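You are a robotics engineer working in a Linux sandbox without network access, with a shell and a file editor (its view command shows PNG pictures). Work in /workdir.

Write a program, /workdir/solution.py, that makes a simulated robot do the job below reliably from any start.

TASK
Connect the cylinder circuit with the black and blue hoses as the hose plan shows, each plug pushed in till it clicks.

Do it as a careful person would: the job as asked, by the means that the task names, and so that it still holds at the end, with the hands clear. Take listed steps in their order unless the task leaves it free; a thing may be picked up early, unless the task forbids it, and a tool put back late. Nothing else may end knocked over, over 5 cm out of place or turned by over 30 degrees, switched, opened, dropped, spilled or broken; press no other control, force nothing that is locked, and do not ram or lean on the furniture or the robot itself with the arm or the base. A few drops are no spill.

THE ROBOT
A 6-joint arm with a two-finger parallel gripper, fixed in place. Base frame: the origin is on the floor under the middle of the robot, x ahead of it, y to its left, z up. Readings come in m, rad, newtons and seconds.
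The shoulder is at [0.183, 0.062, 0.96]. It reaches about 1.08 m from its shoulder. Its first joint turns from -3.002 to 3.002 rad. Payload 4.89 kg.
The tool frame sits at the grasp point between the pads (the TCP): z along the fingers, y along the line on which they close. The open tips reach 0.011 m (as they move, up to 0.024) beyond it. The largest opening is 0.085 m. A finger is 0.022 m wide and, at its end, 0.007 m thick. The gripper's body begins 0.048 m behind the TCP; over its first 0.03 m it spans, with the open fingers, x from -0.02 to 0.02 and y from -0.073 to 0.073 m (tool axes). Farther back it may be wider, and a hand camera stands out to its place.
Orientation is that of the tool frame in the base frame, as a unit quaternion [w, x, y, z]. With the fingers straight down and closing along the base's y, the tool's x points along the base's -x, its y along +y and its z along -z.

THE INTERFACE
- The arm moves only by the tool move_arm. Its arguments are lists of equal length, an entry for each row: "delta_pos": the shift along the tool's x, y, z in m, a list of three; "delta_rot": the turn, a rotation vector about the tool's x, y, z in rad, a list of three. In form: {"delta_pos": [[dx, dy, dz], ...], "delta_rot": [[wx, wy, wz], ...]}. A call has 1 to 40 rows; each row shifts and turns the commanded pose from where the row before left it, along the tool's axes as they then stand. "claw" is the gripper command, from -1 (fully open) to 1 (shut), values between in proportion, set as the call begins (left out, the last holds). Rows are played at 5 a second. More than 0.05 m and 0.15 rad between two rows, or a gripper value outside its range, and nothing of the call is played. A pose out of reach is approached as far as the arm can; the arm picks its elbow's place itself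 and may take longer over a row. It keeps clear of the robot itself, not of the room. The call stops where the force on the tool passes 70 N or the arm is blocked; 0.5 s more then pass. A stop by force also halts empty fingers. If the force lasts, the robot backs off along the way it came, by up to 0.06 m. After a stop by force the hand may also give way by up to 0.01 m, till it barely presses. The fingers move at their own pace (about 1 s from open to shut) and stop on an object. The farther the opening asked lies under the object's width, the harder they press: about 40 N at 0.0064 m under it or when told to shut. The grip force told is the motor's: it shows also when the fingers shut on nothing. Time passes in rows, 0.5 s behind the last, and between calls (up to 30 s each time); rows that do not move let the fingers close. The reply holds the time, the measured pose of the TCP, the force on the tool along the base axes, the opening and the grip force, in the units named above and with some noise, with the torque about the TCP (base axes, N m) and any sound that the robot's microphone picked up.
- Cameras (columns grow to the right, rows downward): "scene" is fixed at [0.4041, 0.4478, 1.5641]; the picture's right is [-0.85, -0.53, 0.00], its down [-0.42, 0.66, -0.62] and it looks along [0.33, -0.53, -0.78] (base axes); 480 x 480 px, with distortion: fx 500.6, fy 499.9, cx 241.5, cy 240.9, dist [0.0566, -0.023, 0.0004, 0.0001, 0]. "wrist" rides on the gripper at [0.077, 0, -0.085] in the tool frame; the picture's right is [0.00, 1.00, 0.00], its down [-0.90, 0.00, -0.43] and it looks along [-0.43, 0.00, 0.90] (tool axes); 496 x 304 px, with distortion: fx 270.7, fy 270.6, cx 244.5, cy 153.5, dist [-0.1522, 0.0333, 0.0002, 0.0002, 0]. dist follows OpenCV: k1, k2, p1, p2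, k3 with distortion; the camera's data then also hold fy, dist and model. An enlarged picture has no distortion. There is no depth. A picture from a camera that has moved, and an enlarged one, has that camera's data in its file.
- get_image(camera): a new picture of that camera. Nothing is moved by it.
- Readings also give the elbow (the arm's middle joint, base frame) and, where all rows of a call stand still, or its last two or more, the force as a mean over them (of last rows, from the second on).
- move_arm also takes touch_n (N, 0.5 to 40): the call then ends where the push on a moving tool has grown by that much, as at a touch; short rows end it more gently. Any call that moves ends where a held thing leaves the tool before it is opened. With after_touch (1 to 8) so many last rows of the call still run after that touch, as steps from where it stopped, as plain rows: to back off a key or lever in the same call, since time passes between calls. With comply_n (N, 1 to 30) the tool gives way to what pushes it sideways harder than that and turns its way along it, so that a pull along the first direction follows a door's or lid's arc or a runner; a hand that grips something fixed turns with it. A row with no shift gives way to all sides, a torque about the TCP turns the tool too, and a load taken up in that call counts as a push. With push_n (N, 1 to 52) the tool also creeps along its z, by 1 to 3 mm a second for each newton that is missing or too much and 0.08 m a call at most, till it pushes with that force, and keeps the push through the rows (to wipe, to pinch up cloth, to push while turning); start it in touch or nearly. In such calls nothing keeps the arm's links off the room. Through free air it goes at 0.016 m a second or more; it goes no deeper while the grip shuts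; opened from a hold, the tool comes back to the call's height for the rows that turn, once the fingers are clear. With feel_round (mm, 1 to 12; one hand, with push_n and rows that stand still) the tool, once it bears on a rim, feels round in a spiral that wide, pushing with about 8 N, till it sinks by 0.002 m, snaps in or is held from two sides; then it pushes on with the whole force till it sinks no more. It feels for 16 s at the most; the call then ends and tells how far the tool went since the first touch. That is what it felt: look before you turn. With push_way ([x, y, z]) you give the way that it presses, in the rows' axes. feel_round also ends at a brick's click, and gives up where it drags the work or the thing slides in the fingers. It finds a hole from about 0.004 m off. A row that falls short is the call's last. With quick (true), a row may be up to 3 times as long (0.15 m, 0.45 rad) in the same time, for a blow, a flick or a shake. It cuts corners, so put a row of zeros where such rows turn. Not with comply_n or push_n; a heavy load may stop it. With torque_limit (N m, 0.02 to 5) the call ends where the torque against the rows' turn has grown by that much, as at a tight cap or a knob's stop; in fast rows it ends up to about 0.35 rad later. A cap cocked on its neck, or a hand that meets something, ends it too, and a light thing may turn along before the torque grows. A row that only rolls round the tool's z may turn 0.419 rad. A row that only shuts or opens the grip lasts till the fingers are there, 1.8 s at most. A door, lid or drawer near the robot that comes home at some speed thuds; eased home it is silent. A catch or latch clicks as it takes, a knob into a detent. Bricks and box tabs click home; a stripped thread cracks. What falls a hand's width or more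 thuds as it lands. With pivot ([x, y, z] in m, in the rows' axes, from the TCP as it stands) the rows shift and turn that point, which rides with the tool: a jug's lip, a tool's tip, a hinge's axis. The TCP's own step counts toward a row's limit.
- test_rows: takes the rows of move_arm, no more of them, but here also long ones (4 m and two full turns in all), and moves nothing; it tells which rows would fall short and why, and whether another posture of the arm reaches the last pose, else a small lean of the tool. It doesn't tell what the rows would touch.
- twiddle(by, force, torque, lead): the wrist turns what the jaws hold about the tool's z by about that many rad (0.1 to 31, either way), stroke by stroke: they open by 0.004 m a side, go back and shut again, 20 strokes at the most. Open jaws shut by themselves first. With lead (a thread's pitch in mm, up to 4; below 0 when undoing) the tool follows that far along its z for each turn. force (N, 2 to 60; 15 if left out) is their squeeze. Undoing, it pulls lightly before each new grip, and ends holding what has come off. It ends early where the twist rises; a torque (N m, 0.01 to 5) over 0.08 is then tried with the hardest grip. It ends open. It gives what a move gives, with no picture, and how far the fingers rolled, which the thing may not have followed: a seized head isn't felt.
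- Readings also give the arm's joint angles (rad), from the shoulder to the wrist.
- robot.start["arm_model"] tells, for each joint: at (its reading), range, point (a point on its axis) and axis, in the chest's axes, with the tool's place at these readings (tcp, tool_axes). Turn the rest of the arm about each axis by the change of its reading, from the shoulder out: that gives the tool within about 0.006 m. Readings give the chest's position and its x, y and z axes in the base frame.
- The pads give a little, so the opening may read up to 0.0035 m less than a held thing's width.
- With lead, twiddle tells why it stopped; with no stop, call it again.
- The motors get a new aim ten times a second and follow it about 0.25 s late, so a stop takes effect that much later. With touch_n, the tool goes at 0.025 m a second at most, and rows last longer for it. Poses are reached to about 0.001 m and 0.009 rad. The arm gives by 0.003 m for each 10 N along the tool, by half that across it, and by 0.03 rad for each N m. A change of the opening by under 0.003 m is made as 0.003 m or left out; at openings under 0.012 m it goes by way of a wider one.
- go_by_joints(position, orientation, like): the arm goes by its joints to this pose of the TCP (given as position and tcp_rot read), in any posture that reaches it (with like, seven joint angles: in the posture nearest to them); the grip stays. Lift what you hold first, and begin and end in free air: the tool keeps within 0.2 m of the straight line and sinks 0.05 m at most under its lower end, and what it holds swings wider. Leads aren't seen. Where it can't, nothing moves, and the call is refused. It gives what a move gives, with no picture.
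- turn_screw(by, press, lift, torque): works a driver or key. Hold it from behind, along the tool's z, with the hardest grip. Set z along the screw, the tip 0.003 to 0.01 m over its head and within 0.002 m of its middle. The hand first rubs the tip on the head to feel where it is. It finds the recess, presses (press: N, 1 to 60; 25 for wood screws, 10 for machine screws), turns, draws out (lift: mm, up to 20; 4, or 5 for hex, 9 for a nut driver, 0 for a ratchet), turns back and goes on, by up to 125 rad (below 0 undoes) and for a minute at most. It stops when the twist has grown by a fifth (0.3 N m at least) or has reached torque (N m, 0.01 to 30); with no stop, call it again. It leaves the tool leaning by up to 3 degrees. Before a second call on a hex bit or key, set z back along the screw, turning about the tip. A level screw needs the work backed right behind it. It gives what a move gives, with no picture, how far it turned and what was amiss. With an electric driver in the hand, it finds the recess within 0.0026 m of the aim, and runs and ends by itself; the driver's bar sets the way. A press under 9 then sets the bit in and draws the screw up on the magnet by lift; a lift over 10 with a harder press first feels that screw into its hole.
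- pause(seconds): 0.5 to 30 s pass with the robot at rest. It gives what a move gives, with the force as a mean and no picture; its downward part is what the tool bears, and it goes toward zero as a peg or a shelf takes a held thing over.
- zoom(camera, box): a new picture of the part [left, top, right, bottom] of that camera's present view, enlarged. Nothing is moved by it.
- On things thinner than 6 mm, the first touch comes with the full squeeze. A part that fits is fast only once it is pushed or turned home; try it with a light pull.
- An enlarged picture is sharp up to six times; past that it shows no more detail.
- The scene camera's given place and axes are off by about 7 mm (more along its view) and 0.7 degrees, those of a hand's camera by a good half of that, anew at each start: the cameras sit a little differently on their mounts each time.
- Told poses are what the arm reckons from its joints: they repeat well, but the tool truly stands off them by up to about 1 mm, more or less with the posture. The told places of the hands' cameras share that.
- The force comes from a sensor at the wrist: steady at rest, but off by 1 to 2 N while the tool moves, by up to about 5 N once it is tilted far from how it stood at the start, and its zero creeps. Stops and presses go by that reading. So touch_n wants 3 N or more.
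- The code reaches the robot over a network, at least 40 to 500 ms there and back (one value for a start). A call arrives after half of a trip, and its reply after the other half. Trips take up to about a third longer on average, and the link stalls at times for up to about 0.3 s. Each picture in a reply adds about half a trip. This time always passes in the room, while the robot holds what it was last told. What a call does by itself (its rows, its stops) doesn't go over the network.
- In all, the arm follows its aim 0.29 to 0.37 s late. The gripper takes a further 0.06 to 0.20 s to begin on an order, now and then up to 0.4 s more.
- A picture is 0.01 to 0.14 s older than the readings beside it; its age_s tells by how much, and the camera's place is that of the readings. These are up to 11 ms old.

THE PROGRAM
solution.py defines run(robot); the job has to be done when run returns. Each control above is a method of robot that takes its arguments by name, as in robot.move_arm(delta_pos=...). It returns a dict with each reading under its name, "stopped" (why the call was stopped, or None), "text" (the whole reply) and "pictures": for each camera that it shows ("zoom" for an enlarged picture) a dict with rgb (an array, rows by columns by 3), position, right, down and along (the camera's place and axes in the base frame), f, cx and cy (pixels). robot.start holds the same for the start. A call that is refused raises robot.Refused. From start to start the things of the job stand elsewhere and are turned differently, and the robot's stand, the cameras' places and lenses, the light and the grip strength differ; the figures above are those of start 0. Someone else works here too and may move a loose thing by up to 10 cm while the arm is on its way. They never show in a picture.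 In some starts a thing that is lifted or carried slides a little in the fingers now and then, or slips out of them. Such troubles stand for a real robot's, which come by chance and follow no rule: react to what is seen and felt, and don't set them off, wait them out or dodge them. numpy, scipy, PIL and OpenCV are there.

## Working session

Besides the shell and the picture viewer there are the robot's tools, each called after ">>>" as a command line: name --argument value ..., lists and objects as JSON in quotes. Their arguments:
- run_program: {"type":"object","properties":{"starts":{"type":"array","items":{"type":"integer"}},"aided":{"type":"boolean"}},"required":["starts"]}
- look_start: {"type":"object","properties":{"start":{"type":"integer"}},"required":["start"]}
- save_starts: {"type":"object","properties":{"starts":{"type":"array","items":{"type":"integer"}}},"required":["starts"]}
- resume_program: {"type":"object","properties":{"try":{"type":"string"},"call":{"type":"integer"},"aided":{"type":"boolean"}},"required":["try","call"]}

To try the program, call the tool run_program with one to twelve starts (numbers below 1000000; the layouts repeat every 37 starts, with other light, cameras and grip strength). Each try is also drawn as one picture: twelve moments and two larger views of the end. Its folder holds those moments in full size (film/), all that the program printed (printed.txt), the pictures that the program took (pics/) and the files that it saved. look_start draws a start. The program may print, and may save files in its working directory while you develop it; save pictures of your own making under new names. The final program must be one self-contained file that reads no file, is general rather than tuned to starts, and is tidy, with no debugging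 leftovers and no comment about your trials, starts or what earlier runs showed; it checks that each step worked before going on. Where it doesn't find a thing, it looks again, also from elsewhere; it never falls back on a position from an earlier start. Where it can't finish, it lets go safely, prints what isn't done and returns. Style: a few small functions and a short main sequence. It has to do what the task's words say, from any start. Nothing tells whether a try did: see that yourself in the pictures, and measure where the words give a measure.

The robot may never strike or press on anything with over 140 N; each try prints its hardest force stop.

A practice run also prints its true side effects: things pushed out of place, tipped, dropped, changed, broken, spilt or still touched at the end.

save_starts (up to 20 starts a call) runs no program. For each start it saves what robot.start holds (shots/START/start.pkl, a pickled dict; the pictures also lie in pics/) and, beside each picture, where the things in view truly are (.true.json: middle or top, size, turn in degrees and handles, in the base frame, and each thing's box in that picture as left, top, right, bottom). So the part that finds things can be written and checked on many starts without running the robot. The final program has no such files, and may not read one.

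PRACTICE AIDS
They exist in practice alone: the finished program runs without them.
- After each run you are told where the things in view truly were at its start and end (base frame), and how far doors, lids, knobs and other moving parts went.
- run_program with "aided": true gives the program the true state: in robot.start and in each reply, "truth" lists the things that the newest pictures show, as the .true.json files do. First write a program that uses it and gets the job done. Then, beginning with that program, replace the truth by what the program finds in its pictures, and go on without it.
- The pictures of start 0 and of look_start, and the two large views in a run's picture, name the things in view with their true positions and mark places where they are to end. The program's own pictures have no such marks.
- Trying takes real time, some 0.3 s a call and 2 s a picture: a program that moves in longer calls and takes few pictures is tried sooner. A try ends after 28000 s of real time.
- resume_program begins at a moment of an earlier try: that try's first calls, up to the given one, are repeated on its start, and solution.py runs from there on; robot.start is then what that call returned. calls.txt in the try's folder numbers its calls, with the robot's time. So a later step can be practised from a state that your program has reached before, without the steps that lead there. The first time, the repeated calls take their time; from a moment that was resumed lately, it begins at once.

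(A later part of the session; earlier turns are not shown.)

View /workdir/pics/a.png

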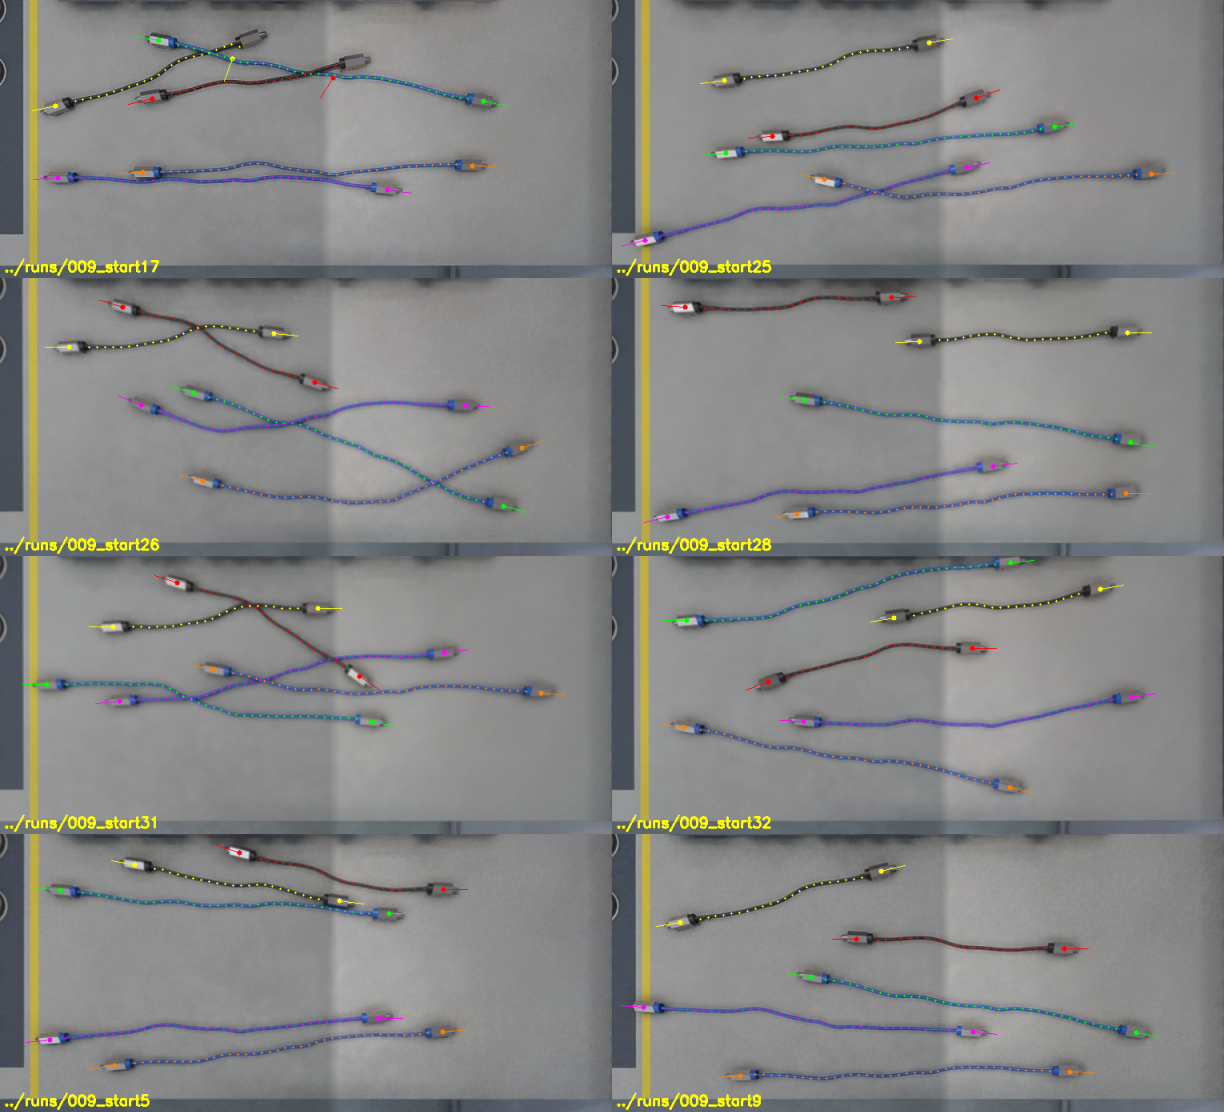

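```bash
cd /workdir; ls; ls dev runs | head -100; cat build.sh; cat dev/main.py
```

```text
__pycache__
build.sh
dev
mont.py
pics
runs
shots
solution.py
start0
dev:
core.py
debug.py
exp.py
lib0.py
main.py
off.py
see.py
story.py
t1.py
t2.py
t3.py
t4.py
t5.py

runs:
002_start1
004_start0
005_start0
006_start0
007_start0
008_start0
009_start17
009_start25
009_start26
009_start28
009_start31
009_start32
009_start5
009_start9
cd /workdir; cat dev/main.py dev/debug.py $1 > solution.py; python3 -m py_compile solution.py
"""Connects the cylinder circuit with the black and blue hoses as the hose plan shows.

Places on the table are complex numbers in the rail's frame: the origin lies under port P1,
the real axis points into the ports and the imaginary axis to their left. A direction is a
complex number of length 1. Lengths are in m.
"""
from collections import namedtuple
from itertools import combinations

import cv2
import numpy as np
from scipy import ndimage as ndi
from scipy.optimize import least_squares
from scipy.spatial.transform import Rotation

PLAN = [("black", "P2", "start 1"), ("black", "start 2", "valve 14"), ("blue", "P1", "valve 1"),
        ("blue", "valve 4", "A"), ("blue", "valve 2", "B")]
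PORTS = {"P1": 0j, "P2": -0.032j, "start 1": -0.086j, "start 2": -0.118j, "valve 14": -0.172j,
         "valve 1": -0.204j, "valve 4": -0.236j, "valve 2": -0.268j, "A": -0.330j, "B": -0.430j}
PORT_HEIGHT = 0.0388
BENCH = (-0.32 - 0.665j, 0.012 + 0.1j)      # corners of the table top in front of the rail
HOSE_LENGTH = {"black": 0.220, "blue": 0.370}
PLUG_HALF, PLUG_AXIS, STEM = 0.020, 0.0065, 0.010   # half length, height of the axis, stem length
GRIP_BACK = 0.005                           # the pads take a plug this far behind its middle
TIP_REACH, FINGER_HALF = 0.024, 0.011
CAMERA_AT, CAMERA_ALONG = np.array([0.077, 0, -0.085]), np.array([-0.43, 0, 0.903])
TRACE_STEP = 0.005
UP = np.array([0, 0, 1.0])

End = namedtuple("End", "spot way score port", defaults=[None])
Hose = namedtuple("Hose", "colour first last path cost")


# ---------------------------------------------------------------- arm and camera

def rotation(vector):
    return Rotation.from_rotvec(vector).as_matrix()


def tool_axes(yaw, lean):
    """Fingers down, camera behind them as seen along yaw, the hand leaning back by lean."""
    return rotation([0, 0, yaw]) @ rotation([0, -lean, 0]) @ np.diag([-1.0, 1, -1])


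class View:
    """A picture of the hand camera; mount corrects the camera's told axes and place."""

    def __init__(self, picture, mount):
        self.rgb = picture["rgb"]
        self.told = (np.array(picture["position"]),
                     np.column_stack([picture[k] for k in ("right", "down", "along")]))
        self.focal, self.centre = picture["f"], np.array([picture["cx"], picture["cy"]])
        self.remount(mount)

    def remount(self, mount):
        self.at = self.told[0] + self.told[1] @ mount[3:]
        self.axes = self.told[1] @ rotation(mount[:3])

    def pixels(self, points):
        seen = (points - self.at) @ self.axes
        return seen[..., :2] / np.maximum(seen[..., 2:], 1e-3) * self.focal + self.centre

    def on_level(self, pixels, z):
        rays = np.c_[(pixels - self.centre) / self.focal, np.ones(len(pixels))] @ self.axes.T
        return self.at + rays * (z - self.at[2]) / rays[:, 2:]


class Arm:
    def __init__(self, robot):
        self.robot, self.mount = robot, np.zeros(6)
        self.note(robot.start)
        self.yaw, self.lean = np.arctan2(-self.axes[0, 1], self.axes[1, 1]), 0.0

    def note(self, reply):
        self.at, self.gap = np.array(reply["position"]), reply["finger_gap"]
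        self.axes = Rotation.from_quat(np.roll(reply["tcp_rot"], -1)).as_matrix()
        self.force = np.array(reply.get("mean force", reply["ft_force"]))
        return reply

    def rows(self, goal, yaw, lean, step):
        count = 1 + int(max(np.linalg.norm(goal - self.at) / step,
                            np.hypot(yaw - self.yaw, lean - self.lean) / 0.13))
        axes, shifts, turns = self.axes, [], []
        for share in np.arange(1, count + 1) / count:
            after = tool_axes(self.yaw + share * (yaw - self.yaw), self.lean + share * (lean - self.lean))
            shifts.append((axes.T @ (goal - self.at) / count).tolist())
            turns.append(Rotation.from_matrix(axes.T @ after).as_rotvec().tolist())
            axes = after
        return shifts, turns

    def play(self, shifts, turns, **options):
        """Plays the rows and lets the arm settle; the reply is that of the last call."""
        shifts, turns = shifts + [[0, 0, 0]] * 2, turns + [[0, 0, 0]] * 2
        for i in range(0, len(shifts), 40):
            reply = self.note(self.robot.move_arm(delta_pos=shifts[i:i + 40], delta_rot=turns[i:i + 40], **options))
            if reply["stopped"]:
                break
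        return reply

    def go(self, goal, yaw=None, lean=None, step=0.04, gap=None, **options):
        """Moves in a straight line; true if nothing stopped the arm."""
        yaw, lean = self.yaw if yaw is None else yaw, self.lean if lean is None else lean
        if gap is not None:
            options["claw"] = 1 - 2 * gap / 0.085
        reply = self.play(*self.rows(goal, yaw, lean, step), **options)
        self.yaw = yaw + np.angle(complex(self.axes[1, 1], -self.axes[0, 1]) / np.exp(1j * yaw))
        self.lean = -np.arcsin(self.axes[2, 0])
        if not reply["stopped"] and np.linalg.norm(self.at - goal) < 0.005:
            self.yaw, self.lean = yaw, lean
            return True
        return False

    def nudge(self, shift):
        """Shifts the commanded pose, so that a load already borne stays on."""
        count = 1 + int(np.linalg.norm(shift) / 0.002)
        return self.play([(self.axes.T @ shift / count).tolist()] * count, [[0, 0, 0]] * count)

    def grip(self, gap):
        self.note(self.robot.move_arm(delta_pos=[[0, 0, 0]], delta_rot=[[0, 0, 0]], claw=1 - 2 * gap / 0.085))

    def look(self, *box):
        return View(self.robot.zoom(camera="wrist", box=list(box))["pictures"]["zoom"], self.mount)

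    def face(self, target, distance, yaw, lean):
        """Brings the target to the middle of the picture."""
        return self.go(target - tool_axes(yaw, lean) @ (CAMERA_AT + CAMERA_ALONG * distance), yaw, lean, gap=0.085)


def in_reach(point, yaw, lean):
    """Whether the arm takes this pose with its elbow still bent and its last joint in range."""
    along = tool_axes(yaw, lean)[:, 2]
    wrist = point - 0.242 * along - [0.06, 0, 0.96]
    swing = np.arctan2(wrist[1], wrist[0]) - np.arcsin(min(1, 0.134 / np.hypot(*wrist[:2])))
    across = np.array([-np.sin(swing), np.cos(swing), 0])
    link = np.cross(along, across)
    span = np.linalg.norm(wrist - 0.134 * across - 0.1 * link / np.linalg.norm(link))
    return span < 0.803 and abs(swing - yaw) < 2.85


# ---------------------------------------------------------------- the rail

class Rail:
    def __init__(self, pose):
        self.origin, self.table, self.yaw = complex(*pose[:2]), pose[2] - PORT_HEIGHT, pose[3]

    def point(self, spot, height):
        flat = self.origin + np.exp(1j * self.yaw) * np.asarray(spot)
        return np.stack(np.broadcast_arrays(flat.real, flat.imag, self.table + height), -1)

    def spot(self, point):
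        return (complex(*point[:2]) - self.origin) / np.exp(1j * self.yaw)

    def ports(self):
        return self.point(list(PORTS.values()), PORT_HEIGHT)


def port_holes(view):
    """Pixels of the holes that blue rings enclose."""
    red, _, blue = np.moveaxis(view.rgb.astype(float), -1, 0)
    ring = blue - red > 0.3 * (blue + red + 30)
    labels, count = ndi.label(ndi.binary_fill_holes(ring) & ~ring)
    holes = [np.argwhere(labels == i) for i in range(1, count + 1)]
    return np.reshape([hole.mean(0)[::-1] for hole in holes if len(hole) >= 4], (-1, 2))


def match_rail(holes):
    """The rail pose (x, y, yaw) whose ports fit most of these holes, and about how many."""
    ports, best = np.array(list(PORTS.values())), (0, None)
    for a, b in combinations(sorted(holes, key=lambda hole: -hole.imag), 2):
        for p, q in combinations(ports, 2):
            if abs(p - q) > 0.08 and abs(abs(a - b) - abs(p - q)) < 0.012:
                yaw = np.angle((a - b) / (p - q))
                origin = (a + b - np.exp(1j * yaw) * (p + q)) / 2
                miss = abs(origin + np.exp(1j * yaw) * ports[:, None] - holes).min(1)
                score = (1 - (miss / 0.012) ** 2).clip(0).sum()
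                if score > best[0]:
                    best = score, (origin.real, origin.imag, yaw)
    return best


def fit_rail(views, pose):
    """Fits the camera's mount and the rail's pose to the port holes in all views."""
    sights = []
    for view in views:
        for hole in port_holes(view):
            miss = np.linalg.norm(view.pixels(Rail(pose).ports()) - hole, axis=1) / view.focal
            if miss.min() < 0.065:
                sights.append((view, miss.argmin(), hole))

    def misfit(x):
        for view in views:
            view.remount(x[:6])
        ports = Rail(x[6:]).ports()
        off = [(view.pixels(ports[i]) - hole) / view.focal / 0.001 for view, i, hole in sights]
        return np.r_[np.ravel(off), x[:3] / 0.007, x[3:6] / 0.004]

    fit = least_squares(misfit, np.r_[np.zeros(6), pose], loss="soft_l1")
    if len(sights) >= 10 and np.median(abs(fit.fun)) < 1:
        return fit.x[:6], Rail(fit.x[6:])


def find_rail(arm):
    """Finds the row of ports, then measures it and the camera's mount from close by."""
    for x, y, z in ((0.85, -0.08, 0.78), (0.8, -0.2, 0.78), (0.8, 0.1, 0.78), (0.95, -0.08, 0.78)):
        arm.face(np.array([x, y, z - 0.02]), 0.45, 0, 0.4)
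        views = [arm.look(left, 76, left + 210, 205) for left in (50, 236)]
        holes = np.vstack([view.on_level(port_holes(view), z) for view in views]) @ [1, 1j, 0]
        score, guess = match_rail(holes)
        if score < 6.5:
            continue
        pose, views = np.insert(guess, 2, z), []
        for spot, distance, yaw, lean in ((-0.06j, 0.2, 0.6, 0.45), (-0.2j, 0.3, 0, 0.1),
                                          (-0.2j, 0.19, 0, 0.65), (-0.36j, 0.2, -0.6, 0.45)):
            arm.face(Rail(pose).point(spot, PORT_HEIGHT), distance, pose[3] + yaw, lean)
            views.append(arm.look(124, 76, 372, 228))
        fitted = fit_rail(views, pose)
        if fitted:
            arm.mount, rail = fitted
            return rail


# ---------------------------------------------------------------- hoses and plugs in pictures

def patch(back, front, inner, outer):
    """Points of two strips that mirror each other about a plug's axis; the bounds are in mm."""
    u, v = np.meshgrid(np.arange(back, front + 0.1), np.arange(inner, outer + 0.1))
    return np.unique(np.r_[u + 1j * v, u - 1j * v]) / 1000


PLUG_INK = [(patch(-20, -15, 3, 5), 0.9), (patch(-20, -15, 0, 2), 0.4), (patch(-34, -21, 0, 1), 0.6),
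            (patch(-12, -2, 0, 5), -0.6), (patch(-1, 14, 0, 7), -1.0), (patch(-32, -24, 4, 7), -0.5),
            (patch(-20, -15, 8, 10), -0.5)]
PLUG_EDGES = [(patch(-11, 8, 0, 8), 0.8), (patch(-11, 8, 11, 13), -0.3)]


class Map:
    """A part of the table as seen from above, made of views from one camera place."""

    def __init__(self, views, rail, corner, far_corner, cell):
        self.corner, self.cell = corner, cell
        self.eye, self.eye_height = rail.spot(views[0].at), views[0].at[2] - rail.table
        size = (far_corner - corner) / cell
        self.spots = corner + cell * (np.arange(size.real) + 1j * np.arange(size.imag)[:, None])
        total, weight = 0.0, 1e-6
        for view in views:
            pixels = view.pixels(rail.point(self.spots, PLUG_AXIS)).astype(np.float32)
            inset = np.minimum(pixels, np.array(view.rgb.shape[1::-1]) - 1 - pixels).min(-1).clip(0, 30)
            rgb = cv2.remap(view.rgb, pixels, None, cv2.INTER_LINEAR) + 3.0
            total += rgb / np.median(rgb[inset > 0], axis=0) * inset[..., None]
            weight += inset[..., None]
        self.rgb = rgb = np.where(weight > 1, total / weight, 1)
        grey = (rgb.mean(-1) * 100).clip(1, 255)
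        shade = grey / cv2.medianBlur(grey.astype(np.uint8), int(0.02 / cell) * 2 + 1)
        blue = ((np.log(rgb[..., 2] / rgb[..., 0]) - 0.35) / 0.5).clip(0, 1)
        black = ((0.75 - shade) / 0.3).clip(0, 1) * (1 - ndi.maximum_filter(blue, int(0.003 / cell)))
        self.ink = {"black": black, "blue": blue}
        self.edges = (ndi.gaussian_gradient_magnitude(np.log(shade), 0.0007 / cell) * 0.02 / cell).clip(0, 1)

    def read(self, layer, spots):
        at = (spots - self.corner) / self.cell
        return ndi.map_coordinates(layer, [at.imag, at.real], order=1)

    def likeness(self, colour, spots, ways):
        """How much like a plug it looks: a coloured collar between a hose and a bare metal body."""
        return sum(weight * self.read(layer, spots[..., None] + ways[..., None] * shape).mean(-1)
                   for layer, shapes in ((self.ink[colour], PLUG_INK), (self.edges, PLUG_EDGES))
                   for shape, weight in shapes)

    def fit_plug(self, colour, collar, way, reach, swing):
        du, dv, turn = (a.ravel() for a in np.meshgrid(*[np.linspace(-1, 1, 5)] * 3))
        for _ in range(3):
            collars, ways = collar + reach * (du + 1j * dv), way * np.exp(1j * swing * turn)
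            scores = self.likeness(colour, collars + 0.017 * ways, ways)
            collar, way, reach, swing = collars[scores.argmax()], ways[scores.argmax()], reach / 2.5, swing / 2.5
        return End(collar + 0.017 * way, way, scores.max())

    def plugs(self, colour):
        thick = ndi.gaussian_filter(self.ink[colour], 0.0028 / self.cell)
        peaks = (thick == ndi.maximum_filter(thick, int(0.005 / self.cell))) & (thick > 0.35)
        ways, found = np.exp(1j * np.radians(np.arange(0, 360, 10))), []
        for collar in self.spots[peaks]:
            scores = self.likeness(colour, collar + 0.018 * ways, ways)
            if scores.max() > 0.95:
                found.append(self.fit_plug(colour, collar, ways[scores.argmax()], 0.002, 0.15))
        plugs = []
        for plug in sorted(found, key=lambda plug: -plug.score):
            if plug.score > 1.25 and all(abs(plug.spot - other.spot) > 0.01 for other in plugs):
                plugs.append(plug)
        return plugs[:10]

    def trace(self, colour, first, lasts):
        """Follows a hose for its length from one end; gives the best way to each of the other ends."""
        own, other = (self.ink[c] for c in sorted(self.ink, key=lambda c: c != colour))
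        toll = 1 - np.maximum(ndi.gaussian_filter(own, 0.001 / self.cell) / 0.85, 0.5 * other).clip(0, 1)
        turns, length = np.array([0, 0.07, -0.07, 0.16, -0.16, 0.3, -0.3]), HOSE_LENGTH[colour]
        spots = first.spot - first.way * (PLUG_HALF + np.linspace(-0.003j, 0.003j, 5))
        ways, costs, history, best = np.full(5, -first.way), np.zeros(5), [], {}
        for run in np.arange(TRACE_STEP, length + 0.016, TRACE_STEP):
            ways = (ways[:, None] * np.exp(1j * turns)).ravel()
            spots = np.repeat(spots, len(turns)) + TRACE_STEP * ways
            ends = [run] * bool(first.port) + [length - run] * bool(lasts and lasts[0].port)
            height = (PORT_HEIGHT - PLUG_AXIS) * np.exp(-(min(ends, default=1) / 0.11) ** 2)
            shown = self.eye + (spots - self.eye) * self.eye_height / (self.eye_height - height)
            costs = (costs[:, None] + 8 * turns ** 2).ravel() + 1 - self.read(1 - toll, shown)
            order = np.argsort(costs)
            bins = np.round(spots[order] / 0.002) + 1e3 * (1 + 1j) * np.round(np.angle(ways[order]) / 0.12)
            keep = order[np.sort(np.unique(bins, return_index=True)[1])[:700]]
            spots, ways, costs = spots[keep], ways[keep], costs[keep]
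            history.append((spots, keep // len(turns)))
            for last in lasts if run > length - 0.016 else ():
                total = (costs + abs(spots - last.spot + last.way * PLUG_HALF) ** 2 / 0.004 ** 2
                         + 8 * np.angle(ways / last.way) ** 2 + ((run - length) / 0.008) ** 2)
                best[last] = min(best.get(last, (np.inf,)), (total.min(), len(history), total.argmin()))
        return [Hose(colour, first, last, walk_back(history[:steps], i), cost)
                for last, (cost, steps, i) in best.items()]


def walk_back(history, i):
    path = []
    for spots, parents in history[::-1]:
        path.append(spots[i])
        i = parents[i]
    return np.array(path[::-1])


def seated(port):
    return End(PORTS[port] - PLUG_HALF + STEM, 1 + 0j, 2.0, port)


def find_hoses(table, colour, filled):
    """The hoses of one colour, and by how much that reading beats one with other partners."""
    links = [[port for port in link[1:] if port in filled] for link in PLAN if link[0] == colour]
    plugs = [plug for plug in table.plugs(colour)
             if all(abs(plug.spot - PORTS[port]) > 0.03 for port in filled)]
    loops = [table.trace(colour, seated(link[0]), [seated(link[1])])[0] for link in links if len(link) == 2]
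    begun = [seated(link[0]) for link in links if len(link) == 1]
    options = [hose for end in begun for hose in table.trace(colour, end, plugs)]
    if [] in links:
        both = [hose for plug in plugs for hose in table.trace(colour, plug, [p for p in plugs if p != plug])]
        both = sorted(both, key=lambda hose: -hose.cost)
        options += {frozenset(hose[1:3]): hose for hose in both}.values()
    options = [hose for hose in options if hose.cost < 30]
    readings = []
    for count in range(len(links) - len(loops) + 1):
        for hoses in combinations(options, count):
            ends = [end for hose in hoses for end in hose[1:3]]
            if len(set(ends)) == len(ends) and sum(not hose.first.port for hose in hoses) <= links.count([]):
                merit = sum(15 - hose.cost + 4 * (hose.first.score + hose.last.score) for hose in hoses)
                readings.append((merit, list(hoses)))
    readings.sort(key=lambda reading: -reading[0])
    partners = [[hose.last for hose in hoses if hose.first.port] for _, hoses in readings]
    rival = max((merit for (merit, _), p in zip(readings, partners) if p != partners[0]), default=-np.inf)
    return loops + readings[0][1], readings[0][0] - rival


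def overview(arm, rail, filled):
    yaw, lean = rail.yaw, -0.05
    arm.go(rail.point(-0.29 - 0.3j, 0.52) - tool_axes(yaw, lean) @ CAMERA_AT, yaw, lean, gap=0.085)
    views = [arm.look(left, top, left + 230, top + 141) for left in (25, 235) for top in (0, 95)]
    table = Map(views, rail, BENCH[0] - 0.015, BENCH[1], 0.001)
    readings = [find_hoses(table, colour, filled) for colour in HOSE_LENGTH]
    return [hose for hoses, _ in readings for hose in hoses], min(lead for _, lead in readings)


# ---------------------------------------------------------------- choosing what to take

def flipped(hose):
    return hose._replace(first=hose.last, last=hose.first, path=hose.path[::-1])


def obstacles(hoses, own):
    """Points and radii of all that lies about, but for the last stretch and plug of the own hose."""
    spots, radii = [], []
    for hose in hoses:
        mine = own.last in hose[1:3]
        path = own.path[:-20] if mine else hose.path
        bodies = [end.spot + end.way * np.linspace(-0.014, 0.014, 8) for end in hose[1:3] if end != own.last]
        spots += [path] + bodies
        radii += [np.full(len(path), 0.0025)] + [np.full(8, 0.007)] * len(bodies)
    return np.concatenate(spots), np.concatenate(radii)


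def finger_room(spot, way, clutter, filled, width=0.0175):
    """The free distance round the fingers when they stand at this spot, astride this direction."""
    near = (clutter[0] - spot) / way
    apart = np.hypot((abs(near.real) - FINGER_HALF).clip(0), (abs(near.imag) - width).clip(0))
    plugged = any(abs(PORTS[port].imag - spot.imag) < 0.07 for port in filled)
    needed = 0.045 * abs(way.imag) + 0.015 * abs(way.real) + (0.032 if plugged else 0.008)
    return min((apart - clutter[1]).min(), -spot.real - needed)


def hand_point(rail, spot, way, height, lean):
    """Where the TCP is when it holds a plug with its middle at this spot and its axis this high."""
    drop = TIP_REACH * np.cos(lean) + FINGER_HALF * np.sin(lean) - PLUG_AXIS
    return rail.point(spot - way * (GRIP_BACK + drop * np.tan(lean)), height + drop)


def hand_yaw(rail, way):
    """The tool's yaw for a direction; the last joint has more room clockwise."""
    return rail.yaw + np.angle(way * np.exp(0.4j)) - 0.4


def pick_lean(rail, *ends):
    """The least lean at which the arm reaches all these plugs."""
    for lean in (0, 0.1, 0.2, 0.3):
        if all(in_reach(hand_point(rail, end.spot, end.way, height, lean), hand_yaw(rail, end.way), lean)
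               for end in ends for height in (PLUG_AXIS, 0.08)):
            return lean


def crossings(hose, others):
    return sum(abs(hose.path[:, None] - other.path).min() < 0.005 for other in others if other.path is not hose.path)


def choose(rail, hoses, filled):
    """The next hose to plug in, by its last end, and the port; None if no plug can be taken."""
    colour, *ports = next(link for link in PLAN if not set(link[1:]) <= filled)
    port = next(port for port in ports if port not in filled)
    loops = [hose for hose in hoses if hose.last.port]
    options = []
    for hose in hoses:
        if hose.colour != colour or hose.last.port or bool(hose.first.port) != (port == ports[1]):
            continue
        if not hose.first.port and hose.first.spot.imag > hose.last.spot.imag:
            hose = flipped(hose)
        plug = hose.last
        room = finger_room(plug.spot - GRIP_BACK * plug.way, plug.way, obstacles(hoses, hose), filled)
        covered = not hose.first.port and crossings(hose, loops)
        free = room > 0.001 and not covered and pick_lean(rail, plug, seated(port)) is not None
        options.append((free, hose.path.real.mean() - 0.3 * abs(plug.spot.imag - PORTS[port].imag), hose))
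    free, _, hose = max(options, key=lambda option: option[:2], default=(False, 0, None))
    return hose, port, free


# ---------------------------------------------------------------- handling

def look_closely(arm, rail, colour, plug, lean):
    """Hovers over a plug and measures it anew; None if it is no longer there."""
    yaw = hand_yaw(rail, plug.way)
    arm.go(hand_point(rail, plug.spot, plug.way, PLUG_AXIS, lean) - 0.08 * tool_axes(yaw, lean)[:, 2], yaw, lean)
    corner = 0.05 + 0.05j
    near = Map([arm.look(148, 92, 348, 214)], rail, plug.spot - corner, plug.spot + corner, 0.0004)
    found = near.fit_plug(colour, plug.spot - 0.017 * plug.way, plug.way, 0.005, 0.2)
    return found if found.score > 1.3 else None


def pick(arm, rail, plug, lean):
    """Takes a plug with the fingertips on the table; gives the hand's height there, or None."""
    point = hand_point(rail, plug.spot, plug.way, PLUG_AXIS, lean)
    arm.go(point + 0.05 * UP, hand_yaw(rail, plug.way), lean, gap=0.021)
    arm.go(point + 0.006 * UP, step=0.01, touch_n=8)
    arm.go(point - 0.004 * UP, step=0.001, touch_n=4)
    if arm.at[2] - point[2] < 0.0025:
        floor = arm.at[2]
        arm.go(arm.at + 0.0005 * UP)
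        arm.grip(0)
        if 0.0115 < arm.gap < 0.016:
            return arm.at[2] - point[2]
    let_go(arm)


def let_go(arm):
    arm.grip(0.022)
    arm.go(arm.at + 0.08 * UP, step=0.02)


def push_home(arm, rail, port, rise, lean):
    """Pushes the held plug into the port; true once it has clicked."""
    home = hand_point(rail, seated(port).spot, 1, PORT_HEIGHT + rise, lean)
    inward = rail.point(1, 0) - rail.point(0, 0)
    arm.go(home - 0.013 * inward, step=0.005)
    rest = arm.force
    for _ in range(16):
        clicked = "snap" in arm.nudge(0.0015 * inward)["text"]
        push, short = (rest - arm.force) @ inward, (home - arm.at) @ inward
        if clicked or push > 30 or (push > 10 and short > 0.0075):
            break
    if clicked:
        arm.nudge(-(push - 5) / 3000 * inward)
    return clicked


def plug_in(arm, rail, hose, port):
    lean = pick_lean(rail, hose.last, seated(port))
    plug = look_closely(arm, rail, hose.colour, hose.last, lean)
    rise = plug and pick(arm, rail, plug, lean)
    if rise is None:
        return False
    arm.go(arm.at + 0.06 * UP, step=0.015)
    arm.look(200, 160, 296, 270)
    arm.go(hand_point(rail, PORTS[port] - 0.04, 1, PORT_HEIGHT + 0.025, lean), rail.yaw, step=0.025)
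    arm.go(hand_point(rail, PORTS[port] - 0.03, 1, PORT_HEIGHT + rise, lean), step=0.01, touch_n=8)
    arm.look(200, 160, 296, 270)
    clicked = push_home(arm, rail, port, rise, lean)
    let_go(arm)
    return clicked


def run(robot):
    arm, filled = Arm(robot), set()
    rail = find_rail(arm)
    for _ in range(13):
        hoses, lead = overview(arm, rail, filled)
        if len(filled) == len(PORTS):
            break
        hose, port, free = choose(rail, hoses, filled)
        if not free:
            break
        if plug_in(arm, rail, hose, port):
            filled.add(port)
    print("filled", len(filled))
```

```bash
cd /workdir; cat dev/debug.py; cat dev/off.py; cat dev/story.py; cat dev/t5.py; cat mont.py
```

```text
# ================= development wrapper
import pickle as _pk, sys as _sys, time as _time, traceback as _tb
np.set_printoptions(precision=4,suppress=True,linewidth=200)
_L=open('log.txt','w'); _S=dict(n=0,truth=None,data=[],views=[],calls=0,depth=0)
def _log(*a): print(*a,file=_L,flush=True)
def _fmt(x):
    if isinstance(x,End): return f"End({x.spot*1000:.1f},{np.degrees(np.angle(x.way)):.0f}deg,{x.score:.2f},{x.port})"
    if isinstance(x,Hose): return f"Hose({x.colour},{_fmt(x.first)},{_fmt(x.last)},{x.cost:.1f})"
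    if isinstance(x,(list,tuple)): return '['+', '.join(_fmt(y) for y in x)+']'
    if isinstance(x,(float,np.floating)): return f"{x:.4f}"
    if isinstance(x,complex): return f"{x:.4f}"
    if isinstance(x,Rail): return f"Rail({x.origin:.4f},{x.table:.4f},{x.yaw:.4f})"
    if isinstance(x,(Arm,View,Map,set)): return '.'
    return str(x)
class _Robot:
    def __init__(s,r): s.r=r; s.start=r.start; s.Refused=r.Refused
    def __getattr__(s,name):
        def call(**kw):
            r=getattr(s.r,name)(**kw); _S['calls']+=1
            if r.get('truth') is not None: _S['truth']=r['truth']
            if 'position' in r:
                extra=' | '.join(l for l in r['text'].split('\n') if not l.startswith(('time_s','position','tcp_rot','ft_','wrist_','finger_','grasp_','joint','elbow','chest','mean force')))
                _log(f"    #{_S['calls']} t={r['time_s']} p={r['position']} F={r.get('mean force',r['ft_force'])} gap={r['finger_gap']} g={r['grasp_force']} {extra[:110]}")
            for p in r.get('pictures',{}).values():
                p=dict(p); p['png']=cv2.imencode('.png',p.pop('rgb'))[1]; p['truth']=_S['truth']; p['call']=_S['calls']; _S['views'].append(p)
            return r
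        return call
def _wrap(name):
    f=globals()[name]
    def g(*a,**k):
        n=len(_S['views']); c=_S['calls']; rec=dict(fn=name,call=c,filled=next((set(x) for x in a if isinstance(x,set)),None))
        _log('>',name,f'@{c}',' '.join(_fmt(x) for x in a if not isinstance(x,list)))
        t=_time.process_time(); out=f(*a,**k)
        if name=='overview':
            for h in out[0]: _log('   ',_fmt(h))
            _log('<',name,_fmt(out[1:]),f'cpu {_time.process_time()-t:.1f}')
        else: _log('<',name,_fmt(out))
        arm=next((x for x in a if isinstance(x,Arm)),None); rail=next((x for x in a if isinstance(x,Rail)),None)
        plain=lambda x: (type(x).__name__,[plain(y) for y in x]) if isinstance(x,(End,Hose)) else [plain(y) for y in x] if isinstance(x,(list,tuple)) else None if isinstance(x,(Arm,Rail,View,Map)) else set(x) if isinstance(x,set) else x
        rec.update(views=list(range(n,len(_S['views']))),mount=arm and arm.mount,rail=rail and [rail.origin.real,rail.origin.imag,rail.table+PORT_HEIGHT,rail.yaw],args=plain(a),out=plain(out))
        _S['data'].append(rec)
        return out
    globals()[name]=g
for _n in ('find_rail','overview','choose','look_closely','pick','push_home','plug_in','let_go','shift_hose','rake','put_down','held_pose','free_plug','pinch','carry'):
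    if _n in globals(): _wrap(_n)
_run=run
def run(robot):
    try: (globals().get('resume') or _run)(_Robot(robot))
    except Exception: _log(_tb.format_exc()); raise
    finally: _pk.dump(dict(data=_S['data'],views=_S['views']),open('data.pkl','wb'))
import json,cv2,numpy as np,glob,pickle,sys,importlib
sys.path.insert(0,'/workdir'); sys.path.insert(0,'/workdir/dev')
from mont import mont
import main as S
np.set_printoptions(precision=4,suppress=True,linewidth=170)
def load(path):
    d=json.load(open(path.replace('.png','.json')))
    d={k:(np.array(v) if isinstance(v,list) else v) for k,v in d.items()}
    d['rgb']=cv2.imread(path)[:,:,::-1].copy(); d['name']=path
    return d
def unplain(x):
    if isinstance(x,tuple) and x[0] in('End','Hose'): return getattr(S,x[0])(*[unplain(y) for y in x[1]])
    if isinstance(x,list): return [unplain(y) for y in x]
    return x
class Run:
    def __init__(s,d):
        s.dir=d; D=pickle.load(open(d+'/data.pkl','rb')); s.data=D['data']; s.pics=D['views']
    def view(s,i,mount):
        p=dict(s.pics[i]); p['rgb']=cv2.imdecode(p['png'],1); return S.View(p,mount)
    def recs(s,fn): return [r for r in s.data if r['fn']==fn]
    def truth(s,i):
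        t=s.pics[i]['truth']
        return [] if t is None else t['things'] if isinstance(t,dict) else t
    def map(s,r):
        return S.Map([s.view(i,r['mount']) for i in r['views']],S.Rail(r['rail']),S.BENCH[0]-0.015,S.BENCH[1],0.001)
def draw(M,hoses,text=''):
    im=np.ascontiguousarray(np.rot90((M.rgb*140).clip(0,255).astype(np.uint8))[:,::-1,::-1])
    h,w=im.shape[:2]
    px=lambda z:(int(round(w-1-(z-M.corner).imag/M.cell)),int(round(h-1-(z-M.corner).real/M.cell)))
    cols=[(0,0,255),(0,255,255),(0,255,0),(255,0,255),(0,128,255)]
    for hs,c in zip(hoses,cols):
        for z in hs.path[::2]: cv2.circle(im,px(z),1,c,-1)
        for e in hs[1:3]: cv2.circle(im,px(e.spot),3,c,-1); cv2.line(im,px(e.spot),px(e.spot+0.03*e.way),c,1)
    cv2.putText(im,text,(5,h-8),0,0.6,(0,255,255),2)
    return im
from off import *
ims=[]
for d in sys.argv[3:]:
    d,_,sel=d.partition(':')
    R=Run('/workdir/runs/'+d); recs=list(enumerate(R.recs('overview')))
    if sel: recs=eval(f'recs[{sel}]') if ':' in sel else [recs[int(k)] for k in sel.split(',')]
    for k,r in recs:
        out=unplain(r['out'])
        ims.append(draw(R.map(r),out[0],f"{d} {k} @{r['call']} n={len(r['filled'])} lead={out[1]:.0f}"))
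mont(ims,'/workdir/pics/a.png',int(sys.argv[1]),float(sys.argv[2]))
from off import *
import time
ims=[]
for d in sorted(glob.glob('../runs/009_*')):
    D=pickle.load(open(d+'/data.pkl','rb')); F=S.Rail(D['rail']+[0,0,0.0005,0])
    vs=[S.View(load(f),D['mount']) for f in sorted(glob.glob(d+'/pics/*.png'))[-4:]]
    t=time.time()
    M=S.Map(vs,F,S.BENCH[0]-0.015,S.BENCH[1],0.001)
    H=[h for c in ('black','blue') for h in S.find_hoses(M,c,set())[0]]
    print(d,[f"{h.cost:.1f}/{len(h.path)*5}/{h.first.score:.1f},{h.last.score:.1f}" for h in H],round(time.time()-t,1), S.choose(F,H,set())[1:])
    ims.append(draw(M,H,d))
mont(ims,'../pics/a.png',2,0.8)
import sys,cv2,numpy as np
def mont(files,out,cols=2,scale=1.0):
    ims=[cv2.imread(f) if isinstance(f,str) else f for f in files]
    ims=[cv2.resize(i,None,fx=scale,fy=scale,interpolation=cv2.INTER_CUBIC if scale>1 else cv2.INTER_AREA) for i in ims]
    h=max(i.shape[0] for i in ims); w=max(i.shape[1] for i in ims)
    rows=(len(ims)+cols-1)//cols
    m=np.zeros((rows*h,cols*w,3),np.uint8)
    for k,i in enumerate(ims):
        y,x=k//cols*h,k%cols*w
        m[y:y+i.shape[0],x:x+i.shape[1]]=i
        if isinstance(files[k],str): cv2.putText(m,files[k].split('/')[-1],(x+3,y+12),0,0.4,(0,255,255),1)
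    cv2.imwrite(out,m)
if __name__=='__main__':
    mont(sys.argv[4:],sys.argv[1],int(sys.argv[2]),float(sys.argv[3]))
```

```bash
cd /workdir; sh build.sh; echo ok
```

```text
ok
```

>>> run_program --starts '[0,9]' --aided true

```text
start 0: the program ran to its end; ended at 158 s after 110 calls; force stops 0; side effects: none; picture: runs/010_start0/film.png
truly, at the start (base frame, m): black hose middle [0.818, 0.057, 0.743]; black hose plug middle [0.805, 0.186, 0.746], turned -177.0 degrees; black hose plug middle [0.831, -0.072, 0.746], turned -176.0 degrees; black hose middle [0.745, -0.174, 0.743]; black hose plug middle [0.751, -0.045, 0.746], turned 179.0 degrees; black hose plug middle [0.74, -0.304, 0.746], turned 176.0 degrees; blue hose middle [0.769, -0.007, 0.743]; blue hose plug middle [0.725, 0.193, 0.746], turned -172.0 degrees; blue hose plug middle [0.814, -0.207, 0.746], turned -173.0 degrees; blue hose middle [0.713, 0.011, 0.743]; blue hose plug middle [0.663, 0.209, 0.746], turned -171.0 degrees; blue hose plug middle [0.764, -0.187, 0.747], turned -74.0 degrees; blue hose middle [0.597, -0.018, 0.743]; blue hose plug middle [0.585, 0.186, 0.746], turned 178.0 degrees; blue hose plug middle [0.609, -0.222, 0.746], turned 178.0 degrees
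truly, at the end (base frame, m): black hose middle [0.786, 0.153, 0.77]; black hose plug middle [0.859, 0.178, 0.778], turned -145.0 degrees; black hose plug middle [0.858, 0.124, 0.778], turned -92.0 degrees; black hose middle [0.771, 0.017, 0.757]; black hose plug middle [0.858, 0.092, 0.778], turned 131.0 degrees; black hose plug middle [0.73, -0.103, 0.746], turned 161.0 degrees; blue hose middle [0.769, -0.007, 0.743]; blue hose plug middle [0.725, 0.193, 0.746], turned -172.0 degrees; blue hose plug middle [0.814, -0.207, 0.746], turned -173.0 degrees; blue hose middle [0.718, 0.013, 0.744]; blue hose plug middle [0.663, 0.209, 0.746], turned -163.0 degrees; blue hose plug middle [0.769, -0.186, 0.746], turned -143.0 degrees; blue hose middle [0.597, -0.018, 0.743]; blue hose plug middle [0.585, 0.186, 0.746], turned 178.0 degrees; blue hose plug middle [0.609, -0.222, 0.746], turned 178.0 degrees
filled 3

start 9: the program ran to its end; ended at 70 s after 49 calls; force stops 0; side effects: none; picture: runs/010_start9/film.png
truly, at the start (base frame, m): black hose middle [0.702, -0.001, 0.743]; black hose plug middle [0.67, 0.125, 0.746], turned -168.0 degrees; black hose plug middle [0.734, -0.127, 0.746], turned -168.0 degrees; black hose middle [0.643, -0.225, 0.743]; black hose plug middle [0.65, -0.096, 0.746], turned 175.0 degrees; black hose plug middle [0.636, -0.355, 0.746], turned 175.0 degrees; blue hose middle [0.567, -0.243, 0.743]; blue hose plug middle [0.602, -0.041, 0.746], turned 165.0 degrees; blue hose plug middle [0.532, -0.444, 0.746], turned 165.0 degrees; blue hose middle [0.549, -0.037, 0.743]; blue hose plug middle [0.564, 0.168, 0.746], turned 170.0 degrees; blue hose plug middle [0.533, -0.241, 0.746], turned 170.0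 degrees; blue hose middle [0.482, -0.156, 0.743]; blue hose plug middle [0.479, 0.048, 0.746], turned 176.0 degrees; blue hose plug middle [0.484, -0.361, 0.746], turned 176.0 degrees; coil spring middle [0.533, 0.23, 0.748], turned 120.0 degrees
truly, at the end (base frame, m): black hose middle [0.693, 0.008, 0.756]; black hose plug middle [0.759, 0.078, 0.778], turned -146.0 degrees; black hose plug middle [0.72, -0.108, 0.746], turned -151.0 degrees; black hose middle [0.643, -0.225, 0.743]; black hose plug middle [0.65, -0.096, 0.746], turned 175.0 degrees; black hose plug middle [0.636, -0.355, 0.746], turned 175.0 degrees; blue hose middle [0.567, -0.243, 0.743]; blue hose plug middle [0.602, -0.041, 0.746], turned 165.0 degrees; blue hose plug middle [0.532, -0.444, 0.746], turned 165.0 degrees; blue hose middle [0.549, -0.037, 0.743]; blue hose plug middle [0.564, 0.168, 0.746], turned 170.0 degrees; blue hose plug middle [0.533, -0.241, 0.746], turned 170.0 degrees; blue hose middle [0.482, -0.156, 0.743]; blue hose plug middle [0.479, 0.048, 0.746], turned 176.0 degrees; blue hose plug middle [0.484, -0.361, 0.746], turned 176.0 degrees
filled 1
```

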